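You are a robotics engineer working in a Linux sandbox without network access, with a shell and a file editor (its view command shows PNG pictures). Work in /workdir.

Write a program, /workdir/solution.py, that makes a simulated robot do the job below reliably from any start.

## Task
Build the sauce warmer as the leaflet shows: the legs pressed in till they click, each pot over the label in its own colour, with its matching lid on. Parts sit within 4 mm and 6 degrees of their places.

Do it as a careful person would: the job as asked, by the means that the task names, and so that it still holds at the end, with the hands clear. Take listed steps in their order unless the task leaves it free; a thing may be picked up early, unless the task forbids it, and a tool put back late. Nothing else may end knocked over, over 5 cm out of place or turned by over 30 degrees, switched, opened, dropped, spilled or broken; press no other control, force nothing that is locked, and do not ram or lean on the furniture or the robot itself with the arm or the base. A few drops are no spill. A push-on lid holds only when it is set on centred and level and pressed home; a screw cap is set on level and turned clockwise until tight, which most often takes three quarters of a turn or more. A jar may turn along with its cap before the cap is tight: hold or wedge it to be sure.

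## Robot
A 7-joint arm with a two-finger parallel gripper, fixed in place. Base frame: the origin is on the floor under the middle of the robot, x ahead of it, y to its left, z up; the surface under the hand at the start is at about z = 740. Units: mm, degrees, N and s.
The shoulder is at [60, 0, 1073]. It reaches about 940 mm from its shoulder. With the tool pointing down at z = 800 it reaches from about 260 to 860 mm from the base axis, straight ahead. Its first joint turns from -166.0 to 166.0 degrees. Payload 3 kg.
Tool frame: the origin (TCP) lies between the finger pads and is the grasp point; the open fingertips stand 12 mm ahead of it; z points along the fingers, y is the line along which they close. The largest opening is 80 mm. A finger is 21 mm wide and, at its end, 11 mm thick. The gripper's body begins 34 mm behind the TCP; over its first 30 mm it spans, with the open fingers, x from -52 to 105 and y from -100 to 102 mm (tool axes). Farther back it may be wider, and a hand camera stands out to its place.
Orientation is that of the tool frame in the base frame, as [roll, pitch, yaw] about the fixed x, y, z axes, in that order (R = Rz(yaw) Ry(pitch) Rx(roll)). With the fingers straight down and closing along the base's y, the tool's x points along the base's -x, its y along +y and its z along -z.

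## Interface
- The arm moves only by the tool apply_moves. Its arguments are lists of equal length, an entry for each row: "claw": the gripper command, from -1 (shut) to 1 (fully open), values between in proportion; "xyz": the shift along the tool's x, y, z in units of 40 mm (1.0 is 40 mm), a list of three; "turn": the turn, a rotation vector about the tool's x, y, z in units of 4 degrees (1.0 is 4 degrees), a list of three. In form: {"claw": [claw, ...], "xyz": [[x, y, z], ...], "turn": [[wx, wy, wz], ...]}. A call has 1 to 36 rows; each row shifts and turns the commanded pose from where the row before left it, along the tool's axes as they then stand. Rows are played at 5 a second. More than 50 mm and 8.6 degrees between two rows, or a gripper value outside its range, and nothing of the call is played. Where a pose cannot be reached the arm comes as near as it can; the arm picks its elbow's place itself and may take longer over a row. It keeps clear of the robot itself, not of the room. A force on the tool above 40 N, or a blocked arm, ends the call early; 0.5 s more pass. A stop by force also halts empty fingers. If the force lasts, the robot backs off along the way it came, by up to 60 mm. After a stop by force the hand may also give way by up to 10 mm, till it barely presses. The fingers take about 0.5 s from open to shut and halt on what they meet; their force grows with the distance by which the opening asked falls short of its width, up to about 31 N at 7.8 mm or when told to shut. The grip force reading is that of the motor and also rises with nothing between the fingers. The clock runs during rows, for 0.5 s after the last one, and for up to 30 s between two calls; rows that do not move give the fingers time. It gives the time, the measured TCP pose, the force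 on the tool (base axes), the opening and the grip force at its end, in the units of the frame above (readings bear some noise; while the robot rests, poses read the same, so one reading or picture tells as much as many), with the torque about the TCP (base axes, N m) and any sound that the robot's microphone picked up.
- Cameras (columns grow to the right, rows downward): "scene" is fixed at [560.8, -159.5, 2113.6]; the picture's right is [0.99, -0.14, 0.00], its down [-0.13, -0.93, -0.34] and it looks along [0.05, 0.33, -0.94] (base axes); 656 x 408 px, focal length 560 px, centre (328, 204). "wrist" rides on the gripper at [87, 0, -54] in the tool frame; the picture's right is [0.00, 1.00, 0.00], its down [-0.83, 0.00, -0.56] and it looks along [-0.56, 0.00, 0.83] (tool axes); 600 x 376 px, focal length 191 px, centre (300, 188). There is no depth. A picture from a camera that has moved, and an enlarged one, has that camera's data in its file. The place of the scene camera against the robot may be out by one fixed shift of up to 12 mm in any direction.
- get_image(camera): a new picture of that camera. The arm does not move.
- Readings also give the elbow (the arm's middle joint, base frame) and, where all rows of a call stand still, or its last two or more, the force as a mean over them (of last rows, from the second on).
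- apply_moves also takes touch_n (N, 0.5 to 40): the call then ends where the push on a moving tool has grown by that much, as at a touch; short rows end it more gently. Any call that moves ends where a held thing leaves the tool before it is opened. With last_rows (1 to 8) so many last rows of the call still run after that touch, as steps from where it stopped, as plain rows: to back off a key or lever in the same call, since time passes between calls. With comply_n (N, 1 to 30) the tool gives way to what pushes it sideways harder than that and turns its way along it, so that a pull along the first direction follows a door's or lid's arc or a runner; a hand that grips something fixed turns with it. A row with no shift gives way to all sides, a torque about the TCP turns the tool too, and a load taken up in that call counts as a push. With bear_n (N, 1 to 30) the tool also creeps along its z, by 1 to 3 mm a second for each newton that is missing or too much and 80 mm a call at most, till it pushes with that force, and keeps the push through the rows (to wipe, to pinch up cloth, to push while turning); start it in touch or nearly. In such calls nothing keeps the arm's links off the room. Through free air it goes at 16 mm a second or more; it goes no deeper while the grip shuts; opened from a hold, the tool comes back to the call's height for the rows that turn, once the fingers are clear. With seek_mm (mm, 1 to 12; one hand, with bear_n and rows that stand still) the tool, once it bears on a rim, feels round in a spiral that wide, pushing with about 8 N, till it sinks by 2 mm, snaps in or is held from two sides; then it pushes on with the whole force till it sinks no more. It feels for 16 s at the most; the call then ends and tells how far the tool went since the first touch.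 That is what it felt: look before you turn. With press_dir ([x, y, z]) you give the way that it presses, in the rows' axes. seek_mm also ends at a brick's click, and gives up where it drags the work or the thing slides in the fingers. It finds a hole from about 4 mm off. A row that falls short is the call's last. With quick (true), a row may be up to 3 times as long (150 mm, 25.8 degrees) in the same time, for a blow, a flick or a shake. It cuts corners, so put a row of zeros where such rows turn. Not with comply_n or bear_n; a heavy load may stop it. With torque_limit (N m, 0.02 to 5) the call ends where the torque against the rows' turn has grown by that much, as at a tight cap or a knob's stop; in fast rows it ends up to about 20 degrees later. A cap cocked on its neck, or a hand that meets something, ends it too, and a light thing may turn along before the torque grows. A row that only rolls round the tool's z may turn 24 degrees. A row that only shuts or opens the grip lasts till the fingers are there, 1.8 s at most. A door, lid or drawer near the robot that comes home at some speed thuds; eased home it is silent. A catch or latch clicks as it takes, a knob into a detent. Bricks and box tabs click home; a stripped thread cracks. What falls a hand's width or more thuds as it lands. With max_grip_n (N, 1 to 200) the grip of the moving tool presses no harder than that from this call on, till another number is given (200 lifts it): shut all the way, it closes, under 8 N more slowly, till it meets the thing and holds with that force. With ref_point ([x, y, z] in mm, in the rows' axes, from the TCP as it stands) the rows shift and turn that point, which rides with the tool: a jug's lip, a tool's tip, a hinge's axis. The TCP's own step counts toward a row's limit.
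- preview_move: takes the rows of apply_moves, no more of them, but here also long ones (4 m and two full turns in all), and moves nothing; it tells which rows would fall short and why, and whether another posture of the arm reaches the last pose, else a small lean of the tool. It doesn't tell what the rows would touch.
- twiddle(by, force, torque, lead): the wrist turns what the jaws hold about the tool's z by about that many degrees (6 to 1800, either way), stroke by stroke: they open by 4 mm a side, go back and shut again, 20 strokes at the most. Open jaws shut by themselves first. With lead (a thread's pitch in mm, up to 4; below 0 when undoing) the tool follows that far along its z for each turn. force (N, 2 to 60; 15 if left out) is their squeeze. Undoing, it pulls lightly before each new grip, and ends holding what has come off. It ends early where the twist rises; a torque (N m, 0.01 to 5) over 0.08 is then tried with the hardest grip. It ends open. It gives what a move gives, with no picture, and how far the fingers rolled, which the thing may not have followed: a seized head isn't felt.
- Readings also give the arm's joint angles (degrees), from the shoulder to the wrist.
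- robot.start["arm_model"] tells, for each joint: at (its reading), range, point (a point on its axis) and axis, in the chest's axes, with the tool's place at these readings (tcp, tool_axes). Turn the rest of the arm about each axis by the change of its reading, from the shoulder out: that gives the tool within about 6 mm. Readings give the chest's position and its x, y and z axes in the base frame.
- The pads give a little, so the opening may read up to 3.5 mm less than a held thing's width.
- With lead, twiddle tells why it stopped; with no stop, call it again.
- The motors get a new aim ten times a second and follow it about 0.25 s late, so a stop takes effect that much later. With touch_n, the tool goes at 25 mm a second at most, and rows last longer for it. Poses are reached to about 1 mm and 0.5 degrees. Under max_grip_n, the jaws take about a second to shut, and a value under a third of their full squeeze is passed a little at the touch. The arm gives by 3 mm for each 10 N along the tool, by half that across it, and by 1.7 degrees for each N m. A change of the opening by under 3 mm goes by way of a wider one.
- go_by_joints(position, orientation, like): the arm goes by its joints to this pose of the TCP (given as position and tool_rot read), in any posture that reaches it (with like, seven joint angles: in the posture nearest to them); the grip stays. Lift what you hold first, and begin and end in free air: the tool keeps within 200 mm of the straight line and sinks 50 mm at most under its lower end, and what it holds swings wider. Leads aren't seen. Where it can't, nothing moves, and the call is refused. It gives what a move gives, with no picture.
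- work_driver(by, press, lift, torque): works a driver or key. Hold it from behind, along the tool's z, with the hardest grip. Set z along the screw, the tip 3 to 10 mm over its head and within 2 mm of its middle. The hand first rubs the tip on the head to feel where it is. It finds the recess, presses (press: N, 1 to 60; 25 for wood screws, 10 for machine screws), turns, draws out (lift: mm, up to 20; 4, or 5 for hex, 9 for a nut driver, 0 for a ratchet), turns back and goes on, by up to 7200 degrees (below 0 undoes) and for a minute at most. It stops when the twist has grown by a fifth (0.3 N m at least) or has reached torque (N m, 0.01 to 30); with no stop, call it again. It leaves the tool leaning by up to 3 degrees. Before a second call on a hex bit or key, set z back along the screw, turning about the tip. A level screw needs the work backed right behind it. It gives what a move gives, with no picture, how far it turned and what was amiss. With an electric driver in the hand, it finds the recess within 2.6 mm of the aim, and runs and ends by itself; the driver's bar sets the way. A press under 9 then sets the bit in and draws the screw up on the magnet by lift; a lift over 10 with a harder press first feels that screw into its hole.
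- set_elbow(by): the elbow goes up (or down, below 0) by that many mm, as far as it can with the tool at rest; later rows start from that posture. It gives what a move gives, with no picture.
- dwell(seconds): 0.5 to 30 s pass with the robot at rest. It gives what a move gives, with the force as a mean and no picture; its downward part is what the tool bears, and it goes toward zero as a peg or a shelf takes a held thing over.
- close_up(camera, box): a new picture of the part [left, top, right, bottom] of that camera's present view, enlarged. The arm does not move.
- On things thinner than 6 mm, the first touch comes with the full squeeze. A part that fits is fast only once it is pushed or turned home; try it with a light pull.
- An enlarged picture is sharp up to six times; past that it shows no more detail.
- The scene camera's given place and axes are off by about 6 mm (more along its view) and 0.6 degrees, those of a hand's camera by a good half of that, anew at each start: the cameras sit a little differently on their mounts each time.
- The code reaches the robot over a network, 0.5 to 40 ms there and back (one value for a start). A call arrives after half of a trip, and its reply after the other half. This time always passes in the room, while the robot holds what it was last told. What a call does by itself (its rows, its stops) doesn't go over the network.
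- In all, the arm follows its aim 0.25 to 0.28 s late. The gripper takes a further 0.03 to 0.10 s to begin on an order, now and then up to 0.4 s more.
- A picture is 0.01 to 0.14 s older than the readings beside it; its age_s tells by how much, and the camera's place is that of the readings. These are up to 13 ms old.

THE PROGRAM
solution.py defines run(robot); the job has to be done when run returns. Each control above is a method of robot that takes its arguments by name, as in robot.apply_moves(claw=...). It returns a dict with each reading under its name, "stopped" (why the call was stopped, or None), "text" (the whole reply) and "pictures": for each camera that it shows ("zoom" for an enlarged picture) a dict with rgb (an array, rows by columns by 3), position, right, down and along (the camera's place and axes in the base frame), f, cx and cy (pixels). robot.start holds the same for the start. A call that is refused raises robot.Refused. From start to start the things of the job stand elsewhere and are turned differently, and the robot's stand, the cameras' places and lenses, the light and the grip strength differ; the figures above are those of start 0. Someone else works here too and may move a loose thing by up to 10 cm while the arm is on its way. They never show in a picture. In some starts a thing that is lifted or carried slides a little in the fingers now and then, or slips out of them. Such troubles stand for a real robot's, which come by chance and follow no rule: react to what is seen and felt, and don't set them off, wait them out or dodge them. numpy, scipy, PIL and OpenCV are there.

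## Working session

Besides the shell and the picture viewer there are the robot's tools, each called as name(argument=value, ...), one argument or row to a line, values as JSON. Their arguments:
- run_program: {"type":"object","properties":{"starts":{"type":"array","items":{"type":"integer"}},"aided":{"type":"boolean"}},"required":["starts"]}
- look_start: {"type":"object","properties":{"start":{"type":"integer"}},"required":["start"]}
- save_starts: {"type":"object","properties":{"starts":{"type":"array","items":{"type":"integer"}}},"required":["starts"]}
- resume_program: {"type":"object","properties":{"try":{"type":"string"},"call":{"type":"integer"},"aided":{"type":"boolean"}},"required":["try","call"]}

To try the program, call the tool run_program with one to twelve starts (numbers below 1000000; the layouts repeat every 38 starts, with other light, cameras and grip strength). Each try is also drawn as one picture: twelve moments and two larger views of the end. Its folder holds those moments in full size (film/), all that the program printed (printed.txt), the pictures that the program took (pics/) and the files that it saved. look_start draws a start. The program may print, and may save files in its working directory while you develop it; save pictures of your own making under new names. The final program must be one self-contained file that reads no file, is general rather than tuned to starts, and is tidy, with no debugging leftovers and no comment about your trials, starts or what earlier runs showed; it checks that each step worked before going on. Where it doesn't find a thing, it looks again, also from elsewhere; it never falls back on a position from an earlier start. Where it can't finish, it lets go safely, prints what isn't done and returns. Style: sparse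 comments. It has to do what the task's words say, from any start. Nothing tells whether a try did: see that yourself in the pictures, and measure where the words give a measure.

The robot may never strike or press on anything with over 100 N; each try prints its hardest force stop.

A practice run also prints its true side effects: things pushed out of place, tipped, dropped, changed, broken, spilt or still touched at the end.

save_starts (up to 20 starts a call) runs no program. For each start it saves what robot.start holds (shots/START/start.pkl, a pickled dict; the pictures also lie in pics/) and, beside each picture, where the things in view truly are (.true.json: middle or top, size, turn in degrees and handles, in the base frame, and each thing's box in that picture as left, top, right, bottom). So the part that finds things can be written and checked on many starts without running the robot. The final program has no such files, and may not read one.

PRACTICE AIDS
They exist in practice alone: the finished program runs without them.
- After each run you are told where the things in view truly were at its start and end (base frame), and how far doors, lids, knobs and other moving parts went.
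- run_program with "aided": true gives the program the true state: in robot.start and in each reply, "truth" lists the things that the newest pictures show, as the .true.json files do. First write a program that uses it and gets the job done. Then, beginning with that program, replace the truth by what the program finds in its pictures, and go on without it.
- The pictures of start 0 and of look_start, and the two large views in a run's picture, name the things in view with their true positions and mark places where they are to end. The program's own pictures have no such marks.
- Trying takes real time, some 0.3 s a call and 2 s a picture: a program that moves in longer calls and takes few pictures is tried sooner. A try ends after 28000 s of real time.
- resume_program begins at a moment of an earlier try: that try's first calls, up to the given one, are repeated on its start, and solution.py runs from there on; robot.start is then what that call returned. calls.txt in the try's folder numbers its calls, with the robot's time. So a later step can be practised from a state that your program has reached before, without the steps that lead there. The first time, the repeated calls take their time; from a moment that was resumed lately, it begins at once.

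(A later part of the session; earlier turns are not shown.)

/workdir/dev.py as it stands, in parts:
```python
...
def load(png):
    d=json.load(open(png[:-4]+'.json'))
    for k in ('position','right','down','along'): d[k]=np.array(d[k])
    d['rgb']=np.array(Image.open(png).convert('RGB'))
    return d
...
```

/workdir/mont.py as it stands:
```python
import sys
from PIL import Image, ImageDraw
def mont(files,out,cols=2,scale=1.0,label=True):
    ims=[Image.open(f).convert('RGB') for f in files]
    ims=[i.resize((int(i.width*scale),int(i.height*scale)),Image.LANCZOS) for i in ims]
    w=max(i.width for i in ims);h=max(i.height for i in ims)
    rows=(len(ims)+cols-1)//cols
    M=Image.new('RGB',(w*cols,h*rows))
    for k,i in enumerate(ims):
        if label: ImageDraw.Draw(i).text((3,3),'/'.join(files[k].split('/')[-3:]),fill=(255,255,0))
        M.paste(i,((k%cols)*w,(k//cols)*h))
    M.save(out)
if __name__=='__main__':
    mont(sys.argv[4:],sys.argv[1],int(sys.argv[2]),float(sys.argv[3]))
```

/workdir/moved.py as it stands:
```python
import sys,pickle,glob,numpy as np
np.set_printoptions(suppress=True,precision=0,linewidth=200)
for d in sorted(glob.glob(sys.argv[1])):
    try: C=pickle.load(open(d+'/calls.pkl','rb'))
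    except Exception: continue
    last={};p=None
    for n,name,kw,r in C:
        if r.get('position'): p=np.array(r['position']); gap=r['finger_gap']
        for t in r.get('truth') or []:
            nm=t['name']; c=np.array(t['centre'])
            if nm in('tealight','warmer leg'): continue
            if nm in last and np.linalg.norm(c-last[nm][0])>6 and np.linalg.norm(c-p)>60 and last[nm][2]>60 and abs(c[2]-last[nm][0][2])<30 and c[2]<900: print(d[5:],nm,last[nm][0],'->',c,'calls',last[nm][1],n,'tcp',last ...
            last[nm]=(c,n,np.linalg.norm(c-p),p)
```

run_program(
  starts=[97,84,96,83,100,107,114,91],
  aided=true,
)

```text
start 97: the program ran to its end; ended at 257 s after 136 calls; force stops 0; side effects: none; picture: runs/020_start97/film.png
truly, at the start (base frame, mm): slate base middle [453.0, 467.0, 751.0], turned -45.0 degrees; warmer plate middle [189.0, 734.0, 758.0], turned 52.0 degrees; tealight middle [836.0, 397.0, 748.0], turned 29.0 degrees; red sauce pot middle [753.0, 113.0, 765.0], turned 90.0 degrees; red pot lid middle [594.0, 505.0, 755.0], turned -27.0 degrees; tealight middle [453.0, 627.0, 748.0], turned -118.0 degrees; black sauce pot middle [582.0, 158.0, 769.0], turned 162.0 degrees; black pot lid middle [853.0, 188.0, 755.0], turned -132.0 degrees; tealight middle [890.0, 252.0, 748.0], turned -165.0 degrees; pink sauce pot middle [423.0, 314.0, 765.0], turned 164.0 degrees; pink pot lid middle [691.0, 35.0, 755.0], turned 88.0 degrees; warmer leg middle [221.0, 595.0, 800.0], turned 142.0 degrees; warmer leg middle [258.0, 643.0, 800.0], turned 142.0 degrees; warmer leg middle [294.0, 690.0, 800.0], turned 142.0 degrees; warmer leg middle [331.0, 738.0, 800.0], turned 142.0 degrees; green pot tray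 middle [679.0, 247.0, 747.0], turned -45.0 degrees
truly, at the end (base frame, mm): slate base middle [453.0, 467.0, 751.0], turned -45.0 degrees; warmer plate middle [189.0, 734.0, 758.0], turned 52.0 degrees; tealight middle [836.0, 397.0, 748.0], turned 29.0 degrees; red sauce pot middle [753.0, 113.0, 765.0], turned 90.0 degrees; red pot lid middle [594.0, 505.0, 755.0], turned -27.0 degrees; tealight middle [400.0, 531.0, 764.0], turned -119.0 degrees; black sauce pot middle [582.0, 158.0, 769.0], turned 162.0 degrees; black pot lid middle [853.0, 188.0, 755.0], turned -132.0 degrees; tealight middle [459.0, 473.0, 764.0], turned -125.0 degrees; pink sauce pot middle [423.0, 314.0, 765.0], turned 164.0 degrees; pink pot lid middle [691.0, 35.0, 755.0], turned 88.0 degrees; warmer leg middle [221.0, 595.0, 800.0], turned 142.0 degrees; warmer leg middle [258.0, 643.0, 800.0], turned 142.0 degrees; warmer leg middle [294.0, 690.0, 800.0], turned 142.0 degrees; warmer leg middle [331.0, 738.0, 800.0], turned 142.0 degrees; green leg tray middle [217.0, 713.0, 753.0], turned -38.0 degrees
Setback: there is no room to grip the tealight
Setback: there is no room to grip the tealight
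Setback: there is no room to grip the tealight
Setback: there is no room to grip the tealight
Setback: there is no room to grip the tealight
Setback: there is no room to grip the tealight
Not done: there is no room to grip the tealight

start 84: the program ran to its end; ended at 470 s after 298 calls; force stops 0; side effects: none; picture: runs/020_start84/film.png
truly, at the start (base frame, mm): slate base middle [681.0, 14.0, 751.0], turned 72.0 degrees; warmer plate middle [590.0, 402.0, 758.0], turned 9.0 degrees; tealight middle [685.0, -375.0, 752.0], turned -137.0 degrees; red sauce pot middle [525.0, -461.0, 765.0], turned -163.0 degrees; red pot lid middle [657.0, -255.0, 759.0], turned -57.0 degrees; tealight middle [789.0, -446.0, 748.0], turned 175.0 degrees; black sauce pot middle [811.0, -359.0, 765.0], turned 62.0 degrees; black pot lid middle [504.0, -375.0, 759.0], turned 91.0 degrees; tealight middle [470.0, -2.0, 748.0], turned -23.0 degrees; pink sauce pot middle [479.0, -136.0, 765.0], turned -156.0 degrees; pink pot lid middle [824.0, -241.0, 755.0], turned 16.0 degrees; warmer leg middle [520.0, 279.0, 800.0], turned 99.0 degrees; warmer leg middle [579.0, 289.0, 800.0], turned 99.0 degrees; warmer leg middle [638.0, 299.0, 800.0], turned 99.0 degrees; warmer leg middle [697.0, 309.0, 800.0], turned 99.0 degrees; green pot tray middle [605.0, -305.0, 747.0], turned -90.0 degrees
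truly, at the end (base frame, mm): slate base middle [680.0, 14.0, 751.0], turned 72.0 degrees; warmer plate middle [672.0, 16.0, 842.0], turned -108.0 degrees; red sauce pot middle [646.0, -62.0, 832.0], turned -126.0 degrees; red pot lid middle [646.0, -61.0, 865.0], turned -38.0 degrees; black sauce pot middle [671.0, 16.0, 832.0], turned 94.0 degrees; black pot lid middle [671.0, 16.0, 865.0], turned 133.0 degrees; pink sauce pot middle [697.0, 95.0, 832.0], turned -140.0 degrees; pink pot lid middle [698.0, 95.0, 865.0], turned 43.0 degrees; warmer leg middle [666.0, -111.0, 800.0], turned 57.0 degrees; warmer leg middle [601.0, -90.0, 800.0], turned 61.0 degrees; warmer leg middle [743.0, 124.0, 800.0], turned 81.0 degrees; warmer leg middle [679.0, 145.0, 800.0], turned 86.0 degrees; warmer leaflet middle [907.0, 29.0, 873.0], turned -87.0 degrees; green leg tray middle [596.0, 368.0, 753.0], turned -80.0 degrees
Done.

start 96: the program ran to its end; ended at 331 s after 209 calls; force stops 0; side effects: none; picture: runs/020_start96/film.png
truly, at the start (base frame, mm): slate base middle [421.0, 515.0, 751.0], turned -21.0 degrees; warmer plate middle [123.0, 719.0, 758.0], turned 44.0 degrees; tealight middle [605.0, 276.0, 752.0], turned 86.0 degrees; red sauce pot middle [800.0, 188.0, 765.0], turned 146.0 degrees; red pot lid middle [694.0, 336.0, 759.0], turned -35.0 degrees; tealight middle [288.0, 373.0, 748.0], turned 27.0 degrees; black sauce pot middle [818.0, 347.0, 765.0], turned 79.0 degrees; black pot lid middle [527.0, 243.0, 759.0], turned 127.0 degrees; tealight middle [450.0, 218.0, 752.0], turned -66.0 degrees; pink sauce pot middle [684.0, 103.0, 765.0], turned 154.0 degrees; pink pot lid middle [368.0, 296.0, 755.0],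 turned 9.0 degrees; warmer leg middle [135.0, 577.0, 800.0], turned 134.0 degrees; warmer leg middle [178.0, 619.0, 800.0], turned 134.0 degrees; warmer leg middle [221.0, 660.0, 800.0], turned 134.0 degrees; warmer leg middle [265.0, 702.0, 800.0], turned 134.0 degrees; green pot tray middle [608.0, 247.0, 747.0], turned -45.0 degrees
truly, at the end (base frame, mm): slate base middle [421.0, 515.0, 751.0], turned -21.0 degrees; warmer plate middle [123.0, 719.0, 758.0], turned 44.0 degrees; tealight middle [424.0, 523.0, 764.0], turned 114.0 degrees; red pot lid middle [694.0, 336.0, 759.0], turned -35.0 degrees; tealight middle [347.0, 552.0, 764.0], turned 30.0 degrees; black sauce pot middle [818.0, 347.0, 765.0], turned 79.0 degrees; tealight middle [501.0, 493.0, 764.0], turned -48.0 degrees; pink pot lid middle [368.0, 296.0, 755.0], turned 9.0 degrees; warmer leg middle [296.0, 536.0, 800.0], turned 118.0 degrees; warmer leg middle [320.0, 599.0, 800.0], turned 124.0 degrees; warmer leg middle [216.0, 722.0, 750.0], turned 146.0 degrees; warmer leg middle [269.0, 704.0, 800.0], turned 134.0 degrees; green leg tray middle [148.0, 694.0, 753.0], turned -46.0 degrees
Setback: a move ended early (stopped in row 8: the held thing left the tool; the commanded pose is now the measured one)
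Setback: the leg isn't where it was
Setback: the leg isn't where it was
Setback: the leg isn't where it was
Setback: the leg isn't where it was
Setback: the leg isn't where it was
Not done: the leg isn't where it was

start 83: the program ran to its end; ended at 475 s after 283 calls; force stops 0; side effects: none; picture: runs/020_start83/film.png
truly, at the start (base frame, mm): slate base middle [449.0, 393.0, 751.0], turned -48.0 degrees; warmer plate middle [182.0, 659.0, 758.0], turned 41.0 degrees; tealight middle [531.0, 482.0, 748.0], turned 169.0 degrees; red sauce pot middle [759.0, 141.0, 769.0], turned 71.0 degrees; red pot lid middle [886.0, 159.0, 755.0], turned 11.0 degrees; tealight middle [640.0, 127.0, 752.0], turned 156.0 degrees; black sauce pot middle [865.0, 254.0, 765.0], turned 42.0 degrees; black pot lid middle [452.0, 202.0, 755.0], turned 29.0 degrees; tealight middle [698.0, 334.0, 752.0], turned 23.0 degrees; pink sauce pot middle [680.0, 61.0, 769.0], turned 58.0 degrees; pink pot lid middle [710.0, 216.0, 759.0], turned 74.0 degrees; warmer leg middle [186.0, 517.0, 800.0], turned 131.0 degrees; warmer leg middle [232.0, 556.0, 800.0], turned 131.0 degrees; warmer leg middle [277.0, 596.0, 800.0], turned 131.0 degrees; warmer leg middle [322.0, 635.0, 800.0], turned 131.0 degrees
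truly, at the end (base frame, mm): slate base middle [448.0, 393.0, 751.0], turned -48.0 degrees; warmer plate middle [455.0, 399.0, 842.0], turned -48.0 degrees; red sauce pot middle [399.0, 459.0, 832.0], turned 114.0 degrees; red pot lid middle [398.0, 460.0, 865.0], turned 53.0 degrees; black sauce pot middle [455.0, 398.0, 832.0], turned 70.0 degrees; black pot lid middle [456.0, 398.0, 865.0], turned 47.0 degrees; pink sauce pot middle [511.0, 338.0, 832.0], turned 90.0 degrees; pink pot lid middle [511.0, 337.0, 865.0], turned 92.0 degrees; warmer leg middle [346.0, 467.0, 800.0], turned 112.0 degrees; warmer leg middle [396.0, 513.0, 800.0], turned 113.0 degrees; warmer leg middle [513.0, 284.0, 800.0], turned 93.0 degrees; warmer leg middle [563.0, 330.0, 800.0], turned 98.0 degrees; warmer leaflet middle [650.0, 616.0, 873.0], turned -41.0 degrees; green pot tray middle [678.0, 178.0, 747.0], turned -45.0 degrees
Done.

start 100: the program ran to its end; ended at 469 s after 293 calls; force stops 0; side effects: none; picture: runs/020_start100/film.png
truly, at the start (base frame, mm): slate base middle [528.0, 409.0, 751.0], turned -46.0 degrees; warmer plate middle [260.0, 648.0, 758.0], turned 49.0 degrees; tealight middle [655.0, 466.0, 748.0], turned -161.0 degrees; red sauce pot middle [653.0, 148.0, 769.0], turned -168.0 degrees; red pot lid middle [882.0, 189.0, 759.0], turned -115.0 degrees; tealight middle [725.0, 57.0, 752.0], turned -2.0 degrees; black sauce pot middle [872.0, 345.0, 765.0], turned -56.0 degrees; black pot lid middle [422.0, 293.0, 755.0], turned -53.0 degrees; tealight middle [522.0, 219.0, 748.0], turned 180.0 degrees; pink sauce pot middle [831.0, 44.0, 765.0], turned -42.0 degrees; pink pot lid middle [702.0, 224.0,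 759.0], turned 41.0 degrees; warmer leg middle [284.0, 508.0, 800.0], turned 139.0 degrees; warmer leg middle [324.0, 553.0, 800.0], turned 139.0 degrees; warmer leg middle [363.0, 599.0, 800.0], turned 139.0 degrees; warmer leg middle [402.0, 644.0, 800.0], turned 139.0 degrees; green pot tray middle [750.0, 177.0, 747.0], turned -45.0 degrees
truly, at the end (base frame, mm): slate base middle [527.0, 409.0, 751.0], turned -47.0 degrees; warmer plate middle [533.0, 416.0, 842.0], turned -47.0 degrees; red sauce pot middle [476.0, 475.0, 832.0], turned -134.0 degrees; red pot lid middle [882.0, 189.0, 759.0], turned -114.0 degrees; tealight middle [591.0, 356.0, 764.0], turned 27.0 degrees; black sauce pot middle [872.0, 345.0, 765.0], turned -56.0 degrees; black pot lid middle [422.0, 293.0, 755.0], turned -53.0 degrees; pink sauce pot middle [831.0, 44.0, 765.0], turned -42.0 degrees; pink pot lid middle [702.0, 224.0, 759.0], turned 41.0 degrees; warmer leg middle [424.0, 482.0, 800.0], turned 127.0 degrees; green pot tray middle [750.0, 177.0, 747.0], turned -45.0 degrees; warmer leaflet middle [721.0, 630.0, 873.0], turned -40.0 degrees
Setback: the fingers met something above the black pot
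Setback: the fingers met something above the black pot
Setback: the fingers met something above the black pot
Setback: the fingers met something above the black pot
Setback: the fingers met something above the black pot
Setback: the fingers met something above the black pot
Not done: the fingers met something above the black pot

start 107: the program ran to its end; ended at 481 s after 315 calls; force stops 0; side effects: none; picture: runs/020_start107/film.png
truly, at the start (base frame, mm): slate base middle [452.0, 488.0, 751.0], turned 123.0 degrees; warmer plate middle [197.0, 738.0, 758.0], turned 40.0 degrees; tealight middle [629.0, 189.0, 752.0], turned 39.0 degrees; red sauce pot middle [842.0, 383.0, 765.0], turned 40.0 degrees; red pot lid middle [742.0, 325.0, 759.0], turned 135.0 degrees; tealight middle [590.0, 268.0, 752.0], turned 111.0 degrees; black sauce pot middle [773.0, 226.0, 769.0], turned -179.0 degrees; black pot lid middle [388.0, 344.0, 755.0], turned -97.0 degrees; tealight middle [436.0, 266.0, 748.0], turned -10.0 degrees; pink sauce pot middle [699.0, 39.0, 765.0], turned -128.0 degrees; pink pot lid middle [672.0, 255.0, 759.0], turned 135.0 degrees; warmer leg middle [199.0, 596.0, 800.0], turned 130.0 degrees; warmer leg middle [245.0, 634.0, 800.0], turned 130.0 degrees; warmer leg middle [291.0, 673.0, 800.0], turned 130.0 degrees; warmer leg middle [337.0, 711.0, 800.0], turned 130.0 degrees; green pot tray middle [679.0, 247.0, 747.0], turned -45.0 degrees
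truly, at the end (base frame, mm): slate base middle [451.0, 487.0, 751.0], turned 123.0 degrees; warmer plate middle [444.0, 483.0, 842.0], turned -58.0 degrees; red sauce pot middle [486.0, 415.0, 832.0], turned 57.0 degrees; red pot lid middle [486.0, 416.0, 865.0], turned 152.0 degrees; black sauce pot middle [444.0, 485.0, 832.0], turned -146.0 degrees; black pot lid middle [444.0, 486.0, 865.0], turned -96.0 degrees; pink sauce pot middle [399.0, 554.0, 832.0], turned -86.0 degrees; pink pot lid middle [399.0, 555.0, 865.0], turned 173.0 degrees; warmer leg middle [539.0, 396.0, 800.0], turned 92.0 degrees; warmer leg middle [482.0, 360.0, 800.0], turned 99.0 degrees; warmer leg middle [406.0, 605.0, 800.0], turned 118.0 degrees; warmer leg middle [349.0, 569.0, 800.0], turned 124.0 degrees; warmer leaflet middle [647.0, 722.0, 873.0], turned -46.0 degrees; green leg tray middle [220.0, 711.0, 753.0], turned -50.0 degrees
Setback: a move ended early (stopped in row 8: the held thing left the tool; the commanded pose is now the measured one)
Done.

start 114: the program ran to its end; ended at 406 s after 274 calls; force stops 0; side effects: none; picture: runs/020_start114/film.png
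truly, at the start (base frame, mm): slate base middle [495.0, 489.0, 751.0], turned 38.0 degrees; warmer plate middle [260.0, 658.0, 758.0], turned 51.0 degrees; tealight middle [410.0, 295.0, 748.0], turned -176.0 degrees; red sauce pot middle [802.0, 124.0, 769.0], turned 135.0 degrees; red pot lid middle [719.0, 54.0, 759.0], turned 116.0 degrees; tealight middle [469.0, 206.0, 748.0], turned -68.0 degrees; black sauce pot middle [904.0, 202.0, 769.0], turned 155.0 degrees; black pot lid middle [629.0, 317.0, 755.0], turned 173.0 degrees; tealight middle [778.0, 257.0, 752.0], turned -116.0 degrees; pink sauce pot middle [890.0, 91.0, 765.0], turned -122.0 degrees; pink pot lid middle [711.0, 363.0, 755.0], turned 164.0 degrees; warmer leg middle [288.0, 518.0, 800.0], turned 141.0 degrees; warmer leg middle [326.0, 565.0, 800.0], turned 141.0 degrees; warmer leg middle [364.0, 611.0, 800.0], turned 141.0 degrees; warmer leg middle [402.0, 657.0, 800.0], turned 141.0 degrees; green leg tray middle [287.0, 635.0, 753.0], turned -39.0 degrees
truly, at the end (base frame, mm): slate base middle [495.0, 489.0, 751.0], turned 38.0 degrees; warmer plate middle [489.0, 497.0, 842.0], turned 38.0 degrees; red sauce pot middle [424.0, 447.0, 832.0], turned 178.0 degrees; red pot lid middle [423.0, 448.0, 865.0], turned 164.0 degrees; black sauce pot middle [489.0, 497.0, 832.0], turned -172.0 degrees; black pot lid middle [488.0, 497.0, 865.0], turned -170.0 degrees; pink sauce pot middle [554.0, 548.0, 832.0], turned -79.0 degrees; pink pot lid middle [554.0, 549.0, 865.0], turned -178.0 degrees; warmer leg middle [413.0, 392.0, 800.0], turned 123.0 degrees; warmer leg middle [371.0, 445.0, 800.0], turned 133.0 degrees; warmer leg middle [608.0, 546.0, 800.0], turned 123.0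 degrees; warmer leg middle [565.0, 599.0, 800.0], turned 128.0 degrees; warmer leaflet middle [752.0, 617.0, 873.0], turned -43.0 degrees; green leg tray middle [287.0, 635.0, 753.0], turned -39.0 degrees
Done.

start 91: the program ran to its end; ended at 435 s after 281 calls; force stops 0; side effects: none; picture: runs/020_start91/film.png
truly, at the start (base frame, mm): slate base middle [420.0, 480.0, 751.0], turned -166.0 degrees; warmer plate middle [167.0, 672.0, 758.0], turned 47.0 degrees; tealight middle [292.0, 313.0, 748.0], turned -117.0 degrees; red sauce pot middle [839.0, 184.0, 765.0], turned 66.0 degrees; red pot lid middle [754.0, 110.0, 755.0], turned 44.0 degrees; tealight middle [539.0, 144.0, 752.0], turned -72.0 degrees; black sauce pot middle [762.0, 255.0, 769.0], turned -27.0 degrees; black pot lid middle [680.0, 24.0, 755.0], turned 28.0 degrees; tealight middle [717.0, 321.0, 752.0], turned -57.0 degrees; pink sauce pot middle [625.0, 89.0, 769.0], turned 135.0 degrees; pink pot lid middle [655.0, 238.0, 759.0], turned 42.0 degrees; warmer leg middle [187.0, 532.0, 800.0], turned 137.0 degrees; warmer leg middle [227.0, 576.0, 800.0], turned 137.0 degrees; warmer leg middle [268.0, 620.0, 800.0], turned 137.0 degrees; warmer leg middle [309.0, 664.0, 800.0], turned 137.0 degrees; green pot tray middle [643.0, 212.0, 747.0], turned -45.0 degrees
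truly, at the end (base frame, mm): slate base middle [419.0, 479.0, 751.0], turned -166.0 degrees; warmer plate middle [422.0, 470.0, 842.0], turned 14.0 degrees; red sauce pot middle [502.0, 489.0, 832.0], turned 98.0 degrees; red pot lid middle [503.0, 489.0, 865.0], turned 82.0 degrees; black sauce pot middle [421.0, 469.0, 832.0], turned 6.0 degrees; black pot lid middle [422.0, 469.0, 865.0], turned 76.0 degrees; pink sauce pot middle [342.0, 450.0, 832.0], turned 168.0 degrees; pink pot lid middle [343.0, 450.0, 865.0], turned 80.0 degrees; warmer leg middle [550.0, 467.0, 800.0], turned 108.0 degrees; warmer leg middle [293.0, 474.0, 800.0], turned 129.0 degrees; warmer leg middle [309.0, 408.0, 800.0], turned 128.0 degrees; green leg tray middle [192.0, 649.0, 753.0], turned -43.0 degrees; warmer leaflet middle [644.0, 662.0, 873.0], turned -46.0 degrees
Done.
```

```bash
cd /workdir && grep -m1 -B6 SETBACK runs/020_start100/log.txt; grep -m1 -B5 SETBACK runs/020_start107/log.txt; grep -m1 -B5 -A22 SETBACK runs/020_start96/log.txt | grep -v "confirm"; python3 moved.py 'runs/020*'; grep -h "hold" runs/020*/log.txt | awk '{gsub(/\[|\]/," "); n=NF; if ($(n-3)<-2||$(n-3)>2||$(n-6)<0.7) print}'; grep -c "above [1-9]" runs/020*/log.txt;  grep "above [2-9]" runs/020*/log.txt
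```

```text
[183 277s] set red pot True [ 0.17 -0.22 -0.2 ] 
[185 280s]    TRUTH red sauce pot [477.0, 475.0, 832.0] yaw -134.00 tilt 0 was [653.0, 148.0, 769.0] tcp [475.7 474.3 928.8]
[186 280s] pin red pot 0.83 [476.61 475.03 807.  ] [-0.23 -0.26] 48.66
[186 280s] grip black pot 7.45 tilt 44.00 [ 702.75 -164.13] 76 [ 0.    0.   55.43]
[188 287s] pin black pot 0.87 [871.96 345.21 740.  ] [-0.7  -0.93] 0.00
[191 291s]    STOP stopped in row 5: the arm was blocked (forearm on something outside); the commanded pose is now the measured one
[191 291s] SETBACK the fingers met something above the black pot
[255 396s] pin black lid 0.82 [387.25 344.69 740.  ] [ 0.24 -0.65] 0.00
[259 401s] pin black lid 0.79 [386.72 344.68 740.  ] [-0.52 -0.02] 0.00
[260 402s] at grip [ 0.07 -0.19  0.  ] gap 15.20
[262 406s]    TRUTH black pot lid [369.0, 372.0, 755.0] yaw -99.00 tilt 0 was [388.0, 344.0, 755.0] tcp [419.3 427.8 903.9]
[262 406s]    STOP stopped in row 8: the held thing left the tool; the commanded pose is now the measured one
[262 406s] SETBACK a move ended early (stopped in row 8: the held thing left the tool; the commanded pose is now the measured one)
[118 189s] pin leg 0.84 [221.58 661.38 748.  ] [-0.21 -0.4 ] 44.22
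[119 190s] at grip [-0.53  0.04 -1.  ] gap 11.30
[121 194s]    TRUTH warmer leg [216.0, 722.0, 750.0] yaw 146.00 tilt 90 was [265.0, 702.0, 800.0] tcp [303.1 602.8 948.7]
[121 194s]    TRUTH warmer leg [269.0, 704.0, 800.0] yaw 134.00 tilt 7 was [265.0, 702.0, 800.0] tcp [303.1 602.8 948.7]
[121 194s]    STOP stopped in row 8: the held thing left the tool; the commanded pose is now the measured one
[121 194s] SETBACK a move ended early (stopped in row 8: the held thing left the tool; the commanded pose is now the measured one)
[137 215s] warmer 0.66 [-0.03 -0.94] 0.06
[137 215s] tray 0.81 [149.63 692.46] 133.48
[137 215s] tray 0.87 [608.06 247.1 ] 134.95
[137 215s] rack 0.74 0.61 [   0.15 -107.81]
[137 215s] legs [0.2  0.23 0.24 0.12]
[137 215s] grip leg 0.01 tilt -0.00 [545.42   0.45] 28 [ 0.  0. 78.]
[139 222s] pin leg 0.27 [181.49 628.47 748.  ] [4.33 7.47] 43.86
[139 222s] SETBACK the leg isn't where it was
[154 241s] warmer 0.66 [-0.19 -0.05] -0.02
[154 241s] tray 0.81 [149.44 692.32] 133.51
[154 241s] tray 0.86 [608.07 247.01] 134.92
[154 241s] rack 0.74 0.62 [   0.43 -108.03]
 84 151s  hold tealight 0.92  -0.29  0.01  2.4     0.   -0.46  0.   
 254 408s  hold red lid 0.81   -0.56  -0.61 -10.86   -0.    0.62  0.   
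 55 100s  hold tealight 0.92  -0.83  0.02  2.64   -0.   -0.36 -0.   
runs/020_start100/log.txt:0
runs/020_start107/log.txt:2
runs/020_start114/log.txt:0
runs/020_start83/log.txt:1
runs/020_start84/log.txt:2
runs/020_start91/log.txt:0
runs/020_start96/log.txt:0
runs/020_start97/log.txt:0
runs/020_start107/log.txt:[74 120s] above 2 [ 0.25 -0.15  9.  ]
```

```bash
cd /workdir && python3 - <<'E'
import pickle,numpy as np
np.set_printoptions(suppress=True,precision=1,linewidth=200)
for d,ns in (('020_start96',(120,121)),('020_start107',(261,262)),('020_start100',(187,189,190,191))):
  for n,name,kw,r in pickle.load(open(f'runs/{d}/calls.pkl','rb')):
    if n in ns:
        print(d,n,len(kw['claw']),np.array(kw['xyz'][:10]).ravel()*40 if n in(121,262) else '',r['t'],r['position'],r['joint angles'],r['elbow'],r['finger_gap'],r.get('heard'))
E
grep -B3 -A8 "hold red lid 0.81" runs/020*/log.txt | cut -c1-150; python3 mont.py tmp/h.png 2 1.2 runs/020_start96/pics/$(ls runs/020_start96/pics | grep wrist.png | sed -n '17p;20p' | head -1) $(ls runs/020_start100/film/* | tail -1)
```

```text
020_start96 120 4  191.7 [220.7, 661.9, 862.1] [57.1, 40.1, 22.4, 95.3, -19.1, 48.5, 13.7] [174.5, 235.1, 1265.4] 11.3 None
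020_start96 121 19 [  0.    0.  -28.3   0.   -0.  -28.3   0.    0.  -28.3  11.1 -32.2   0.    9.3 -32.8   0.    7.4 -33.2   0.    5.6 -33.6   0.    3.7 -33.8   0.    1.8 -34.    0.   -0.1 -34.   -0. ] 194.4 [303.1, 602.8, 948.7] [48.1, 26.8, 22.6, 102.5, -12.9, 53.0, 12.1] [179.0, 177.1, 1323.1] 0.0 None
020_start107 261 4  403.3 [386.3, 344.8, 801.3] [28.9, 20.3, 15.2, 141.0, -15.4, 20.2, 22.7] [209.6, 106.9, 1341.7] 15.2 None
020_start107 262 10 [  0.    0.  -34.7   0.    0.  -34.7   0.    0.  -34.7 -25.   16.6  -0.  -25.4  16.   -0.  -25.8  15.4  -0.  -26.1  14.8  -0.  -26.5  14.2  -0.   -0.   -0.    0.    0.   -0.    0. ] 405.5 [419.3, 427.8, 903.9] [28.2, 16.9, 21.9, 124.5, -10.1, 40.8, 18.2] [192.2, 106.4, 1354.5] 0.0 None
020_start100 187 22  287.0 [873.5, 346.1, 865.3] [10.2, 69.6, 19.8, 55.7, -56.9, 17.9, -136.0] [372.6, 83.9, 1109.9] 75.9 None
020_start100 189 3  288.2 [872.1, 345.3, 839.2] [11.0, 72.5, 18.5, 53.8, -57.5, 16.4, -134.9] [375.0, 87.6, 1091.7] 75.9 None
020_start100 190 2  289.1 [872.0, 345.0, 840.4] [11.0, 72.4, 18.5, 53.9, -57.5, 16.5, -134.9] [374.3, 84.2, 1092.1] 75.9 None
020_start100 191 9  290.6 [876.2, 346.2, 840.4] [11.5, 73.7, 18.0, 51.8, -57.4, 15.7, -134.4] [374.5, 88.7, 1087.3] 75.9 None
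runs/020_start84/log.txt-[246 398s] pin red lid 0.92 [ 656.73 -255.22  744.  ] [-0.38  0.01] 0.00
runs/020_start84/log.txt-[249 401s] pin red lid 0.80 [ 656.67 -255.12  744.  ] [-0.06  0.11] 0.00
runs/020_start84/log.txt-[250 402s] at grip [ 0.32 -0.57  0.2 ] gap 14.80
runs/020_start84/log.txt:[254 408s] hold red lid 0.81 [ -0.56  -0.61 -10.86] [-0.    0.62  0.  ]
runs/020_start84/log.txt-[255 408s] pin red pot 0.45 [645.34 -61.98 807.  ] [ 0.11 -0.19] -8.32
runs/020_start84/log.txt-[257 410s] above 0 [-0.56  0.16 10.24]
runs/020_start84/log.txt-[258 412s] set red lid True [ 0.34  0.16 -0.26] 
runs/020_start84/log.txt-[259 413s] pressed red lid [ 0.44  0.06 -0.26] 
runs/020_start84/log.txt-[261 417s]    TRUTH red pot lid [646.0, -61.0, 865.0] yaw -38.00 tilt 0 was [657.0, -255.0, 759.0] tcp [645.8 -61.3 956.1]
runs/020_start84/log.txt-[262 417s] pin red lid 0.79 [645.97 -61.5  850.  ] [0.74 0.29] -8.32
runs/020_start84/log.txt-[262 417s] grip black lid 0.04 tilt -0.00 [502.72  -0.25] 34 [ 0.   0.  26.5]
runs/020_start84/log.txt-[264 420s] pin black lid 0.85 [ 503.8  -375.14  744.  ] [-0.07  0.62] 0.00
```

View /workdir/runs/020_start100/film.png

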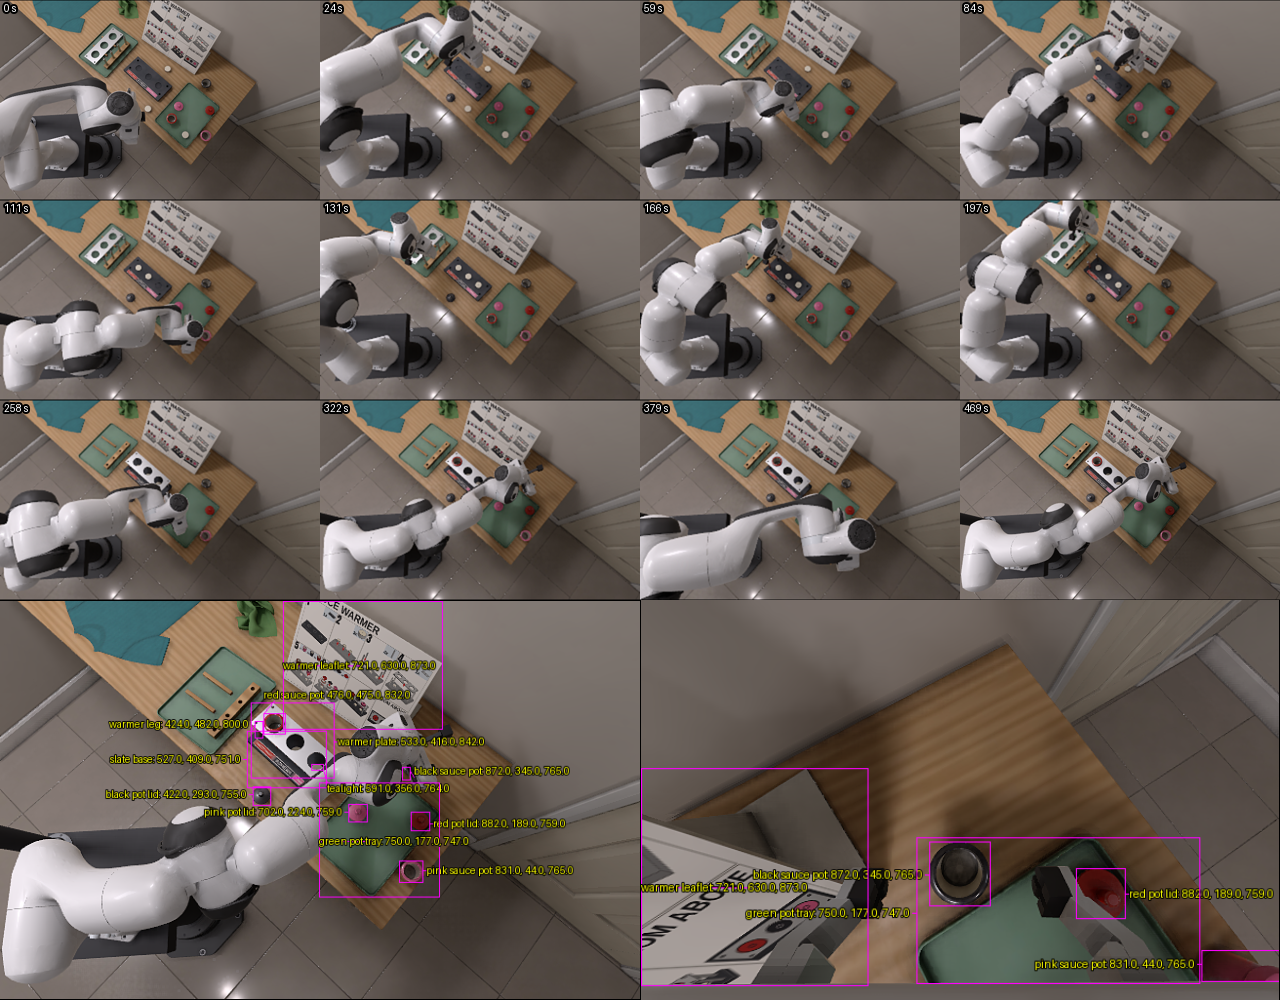

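```bash
cd /workdir && wc -l src/*.py && cat src/a_geometry.py src/b_views.py
```

```text
   88 src/a_geometry.py
  208 src/b_views.py
  172 src/c_edges.py
  284 src/d_planner.py
   78 src/e_arm.py
  193 src/f_scout.py
  241 src/g_job.py
 1264 total
"""Builds the sauce warmer: tealights, legs, plate, pots, lids. Units: mm, degrees, N."""
from copy import copy
from dataclasses import dataclass
from itertools import permutations

import cv2
import numpy as np
from scipy.ndimage import gaussian_filter1d, map_coordinates
from scipy.optimize import least_squares, minimize
from scipy.spatial.transform import Rotation

TABLE = 740.0
TRAY_FLOOR, TRAY_RIM = TABLE + 4, TABLE + 14
BASE_TOP = TABLE + 22
SHOULDER = np.array([60.0, 0.0, 1073.0])
COLOURS = ("red", "black", "pink")

# Places on the base, from the middle of its top; the labels lie towards -y.
PITCH, ROW, LABEL_ROW = 82.2, 8.4, -49.8
CORNERS = [(x, y) for x in (-124.2, 124.2) for y in (-34.1, 34.1)]
LEG_SEAT, WELL_SEAT, PLATE_SEAT, POT_SEAT, LID_SEAT = -14.0, -6.0, 78.0, 45.0, 88.0


# ---------------------------------------------------------------- geometry

def pose(x=0.0, y=0.0, z=0.0, yaw=0.0):
    T = np.eye(4)
    c, s = np.cos(np.radians(yaw)), np.sin(np.radians(yaw))
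    T[:2, :2] = [[c, -s], [s, c]]
    T[:3, 3] = x, y, z
    return T


def twist(v):
    """Pose from a shift and a rotation vector."""
    T = np.eye(4)
    T[:3, :3] = Rotation.from_rotvec(v[3:], degrees=True).as_matrix()
    T[:3, 3] = v[:3]
    return T


def pitched(angle):
    return twist([0, 0, 0, 0, angle, 0])


def hand_pose(p, yaw, tilt=0.0):
    """Fingers down, leaning by tilt towards the camera's side, which faces yaw + 180."""
    return pose(*p, yaw) @ pitched(180.0 + tilt)


def inverse(T):
    return np.linalg.inv(T)


def apply(T, points):
    return np.asarray(points, float) @ T[:3, :3].T + T[:3, 3]


def shifted(T, x=0.0, y=0.0, z=0.0):
    return pose(x, y, z) @ T


def yaw_of(T):
    return np.degrees(np.arctan2(T[1, 0], T[0, 0]))


def lean_of(T):
    return np.degrees(np.arccos(np.clip(T[2, 2], -1, 1)))


def azimuth(p):
    return np.degrees(np.arctan2(p[1] - SHOULDER[1], p[0] - SHOULDER[0]))


def wrap(angle, low=-180.0):
    return (angle - low) % 360.0 + low


def apart(A, B):
    return np.hypot(*(A[:2, 3] - B[:2, 3]))


def unit(v):
    return v / np.maximum(np.linalg.norm(v, axis=-1, keepdims=True), 1e-9)


def grid(*axes):
    return np.stack(np.meshgrid(*axes, indexing="ij"), -1).reshape(-1, len(axes)).astype(float)


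# ---------------------------------------------------------------- pictures

WOOD = np.array([170.0, 128.0, 90.0])


def ramp(x, low, high):
    return np.clip((x - low) / (high - low), 0, 1)


def colour_classes(rgb):
    """Soft colour classes of white-balanced pixels."""
    r, g, b = np.moveaxis(np.log(rgb + 8.0), -1, 0)
    u, v, light = r - g, b - g, rgb.mean(-1)
    neutral = ramp(abs(u), 0.24, 0.15) * ramp(abs(v), 0.28, 0.18)
    green = ramp(u, -0.02, -0.09) * ramp(u, -0.6, -0.45) * ramp(v, 0.03, -0.05) * ramp(v, -0.5, -0.38)
    warm = ramp(u, 0.38, 0.55)
    return {
        "wood": ramp(abs(u - 0.29), 0.2, 0.12) * ramp(v, -0.14, -0.22) * ramp(light, 35, 60),
        "green": green,
        "red": ramp(u, 0.55, 0.8) * ramp(v, 0.08, -0.02),
        "pink": warm * ramp(v, 0.02, 0.12),
        "black": ramp(light, 85, 45) * ramp(abs(u - 0.05), 0.3, 0.2) * ramp(v, -0.16, -0.06) * (1 - green),
        "slate": ramp(light, 140, 100) * ramp(abs(u), 0.2, 0.1) * ramp(v, -0.1, -0.02),
        "pale": ramp(light, 90, 140) * neutral * (1 - green),
    }


class Eye:
    """What is learnt about the wrist camera: its true seat on the hand and its colour gains."""

    def __init__(self):
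        self.mount = np.zeros(6)
        self.gain = np.ones(3)

    def balance(self, views):
        rgb = np.concatenate([v.raw[v.free][::7] for v in views]) + 1.0
        u, v = np.log(rgb[:, 0] / rgb[:, 1]), np.log(rgb[:, 2] / rgb[:, 1])
        wood = (u > 0.08) & (u < 0.6) & (v < -0.12) & (v > -0.75) & (u - v > 0.4) & (rgb.mean(1) > 45)
        if wood.sum() > 200:
            self.gain = WOOD / np.median(rgb[wood], 0)


class View:
    def __init__(self, picture, eye, tool, gap):
        self.eye, self.tool = eye, tool
        self.raw = np.asarray(picture["rgb"], np.float32)[..., :3]
        self.f, self.centre = picture["f"], np.array([picture["cx"], picture["cy"]])
        self.given = np.eye(4)
        self.given[:3] = np.column_stack([picture[k] for k in ("right", "down", "along", "position")])
        self.free = np.ones(self.raw.shape[:2], bool)
        self.hide_hand(gap)
        self.known = None

    def camera(self, mount=None):
        return self.given @ twist(self.eye.mount if mount is None else mount)

    def project(self, points, mount=None):
        q = apply(inverse(self.camera(mount)), points)
        return self.centre + self.f * q[..., :2] / np.maximum(q[..., 2:], 1.0)

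    def hide(self, points):
        """Leaves out what lies behind the hull of these points."""
        uv = np.clip(self.project(points), -2e4, 2e4).astype(np.int32)
        self.free = cv2.fillConvexPoly(self.free.astype(np.uint8), cv2.convexHull(uv), 0) > 0

    def hide_hand(self, gap):
        m = 1.5 if self.eye.mount.any() else 4.0
        self.hide(apply(self.tool, grid((-32, 32 + m), (-104, 104), (-60, -34 + m))))
        for side in (-1, 1):
            def section(inner, outer, z):
                return grid((-10.5 - m, 10.5 + m), side * (gap / 2 + np.array([inner - m, outer + m])), (z,))
            self.hide(apply(self.tool, np.vstack([section(0, 11, 12 + m), section(0, 11, -8)])))
            self.hide(apply(self.tool, np.vstack([section(0, 11, -8), section(8, 27, -34)])))

    def without(self, hulls):
        view = copy(self)
        for points in hulls:
            view.hide(points)
        return view

    def sample(self, image, uv):
        uv = (uv - 0.5).astype(np.float32)
        return cv2.remap(image, uv[..., 0], uv[..., 1], cv2.INTER_LINEAR)

    def sees(self, uv):
        return self.sample(self.free.astype(np.float32), uv) > 0.99

    def classes(self):
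        if self.known is None:
            self.known = colour_classes(cv2.GaussianBlur(self.raw, (0, 0), 0.7) * self.eye.gain.astype(np.float32))
        return self.known

    def share(self, colour, points):
        """How much of these points has that colour; None if they aren't in view."""
        uv = self.project(points)[None]
        seen = self.sees(uv)
        return float(self.sample(self.classes()[colour], uv)[seen].mean()) if seen.mean() > 0.4 else None


def patch(half_x, half_y, x=0.0, y=0.0):
    return grid(np.linspace(-half_x, half_x, int(half_x) + 1) + x, np.linspace(-half_y, half_y, int(half_y) + 1) + y)


def frame(half_x, half_y, width):
    p = patch(half_x + width, half_y + width)
    return p[(abs(p[:, 0]) >= half_x) | (abs(p[:, 1]) >= half_y)]


def annulus(inner, outer, x=0.0):
    p = patch(outer, outer)
    r = np.hypot(*p.T)
    return p[(r >= inner) & (r <= outer)] + (x, 0)


class Chart:
    """The views' colour classes, merged on level planes."""

    def __init__(self, views, centre, radius, cell):
        self.views, self.cell = views, cell
        self.origin = np.asarray(centre[:2], float) - radius
        steps = np.arange(0, 2 * radius + 1, cell)
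        self.xy = np.stack(np.meshgrid(steps, steps), -1) + self.origin
        self.warps, self.layers = {}, {}

    def layer(self, colour, z):
        if z not in self.warps:
            points = np.dstack([self.xy, np.full(self.xy.shape[:2], z)])
            self.warps[z] = []
            for view in self.views:
                uv, ray = view.project(points), points - view.camera()[:3, 3]
                weight = view.sees(uv) * ray[..., 2] ** 2 / (ray ** 2).sum(-1)
                self.warps[z].append((uv, (weight ** 1.5).astype(np.float32)))
        if (colour, z) not in self.layers:
            total = sum(w * v.sample(sum(v.classes()[c] for c in colour.split("+")), uv)
                        for v, (uv, w) in zip(self.views, self.warps[z]))
            self.layers[colour, z] = total / (sum(w for _, w in self.warps[z]) + 0.01)
        return self.layers[colour, z]

    def response(self, template, yaw):
        total = 0
        for colour, z, points, weight in template:
            cells = np.rint(points @ pose(yaw=yaw)[:2, :2].T / self.cell).astype(int)
            n = abs(cells).max()
            kernel = np.zeros((2 * n + 1, 2 * n + 1), np.float32)
            np.add.at(kernel, (cells[:, 1] + n, cells[:, 0] + n), weight / len(cells))
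            total = total + cv2.filter2D(self.layer(colour, z), -1, kernel, borderType=cv2.BORDER_CONSTANT)
        return total

    def score(self, template, x, y, yaw):
        total = 0.0
        for colour, z, points, weight in template:
            cells = (points @ pose(yaw=yaw)[:2, :2].T + (x, y) - self.origin) / self.cell
            total += weight * map_coordinates(self.layer(colour, z), cells.T[::-1], order=1).mean()
        return total

    def find(self, template, yaws=(0.0,), allowed=True):
        """Best place of a template, a list of (colour, height, points, weight), and its score."""
        best = (-np.inf,)
        for yaw in yaws:
            response = np.where(allowed, self.response(template, yaw), -9.0)
            at = np.unravel_index(response.argmax(), response.shape)
            best = max(best, (response[at], *self.xy[at], yaw))
        if best[0] < 0:
            return pose(*best[1:3], 0, best[3]), 0.0
        start = np.array(best[1:])
        result = minimize(lambda v: -self.score(template, *v), start, method="Nelder-Mead", options={
            "initial_simplex": np.vstack([start, start + np.diag([self.cell, self.cell, 2.0])]),
            "xatol": 0.2, "fatol": 1e-3, "maxfev": 120})
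        return pose(*result.x[:2], 0, result.x[2] if len(yaws) > 1 else yaws[0]), -result.fun

    def beyond(self, poses, distance):
        mask = np.ones(self.xy.shape[:2], bool)
        for T in poses:
            mask &= np.hypot(*np.moveaxis(self.xy - T[:2, 3], -1, 0)) > distance
        return mask


def plate_template(z):
    holes = np.vstack([annulus(0, 20, k * PITCH) for k in (-1, 0, 1)])
    sheet = patch(132, 42)
    sheet = sheet[np.hypot((sheet[:, 0] + PITCH / 2) % PITCH - PITCH / 2, sheet[:, 1]) > 29]
    return [("pale", z, sheet, 0.5), ("green+wood", z, sheet, -0.5),
            ("green+wood", z, holes, 0.25), ("green+wood", z, frame(139, 49, 8), 0.25)]


BASE_TEMPLATE = [("slate", BASE_TOP, patch(140, 46, y=13), 0.6), ("slate", BASE_TOP, frame(156, 75, 10), -0.5),
                 ("red+pink", BASE_TOP, patch(118, 7, y=LABEL_ROW), 1.0)]
TRAY_TEMPLATE = [("green", TRAY_RIM - 2, frame(106, 146, 12), 1.0), ("green", TRAY_RIM - 2, frame(122, 162, 12), -1.0)]
RACK_TEMPLATE = [("wood", TABLE + 26, patch(104, 10), 0.6), ("green", TABLE + 26, patch(104, 10), -0.4),
                 ("green", TABLE + 26, frame(112, 16, 8), 0.4)]
LEAFLET_TEMPLATE = [("pale", TABLE, patch(204, 7, y=10), 1.0), ("pale", TABLE, patch(230, 7, y=-10), -0.6),
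                    ("pale", TABLE, np.vstack([patch(9, 6, x, 6) for x in (-226, 226)]), -0.6)]


def part_template(kind, colour, floor):
    if kind == "plate":
        return plate_template(floor + 5)
    if kind == "tealight":
        return [("pale", floor + 16, annulus(0, 16), 1.0), ("pale", floor + 16, annulus(22, 28), -1.0)]
    if kind == "lid":
        z = floor + 10
        own = [(colour, z, annulus(0, 24), 0.7), (colour, z, annulus(32, 38), -0.7)]
    else:
        z = floor + 48
        own = [(colour, z, annulus(23, 28), 1.0), (colour, z, annulus(33, 39), -0.7), (colour, z, annulus(0, 18), -0.3)]
    return own + [("green+wood", z, annulus(0, 25), -0.3), ("green+wood", z, annulus(33, 39), 0.3)]
```

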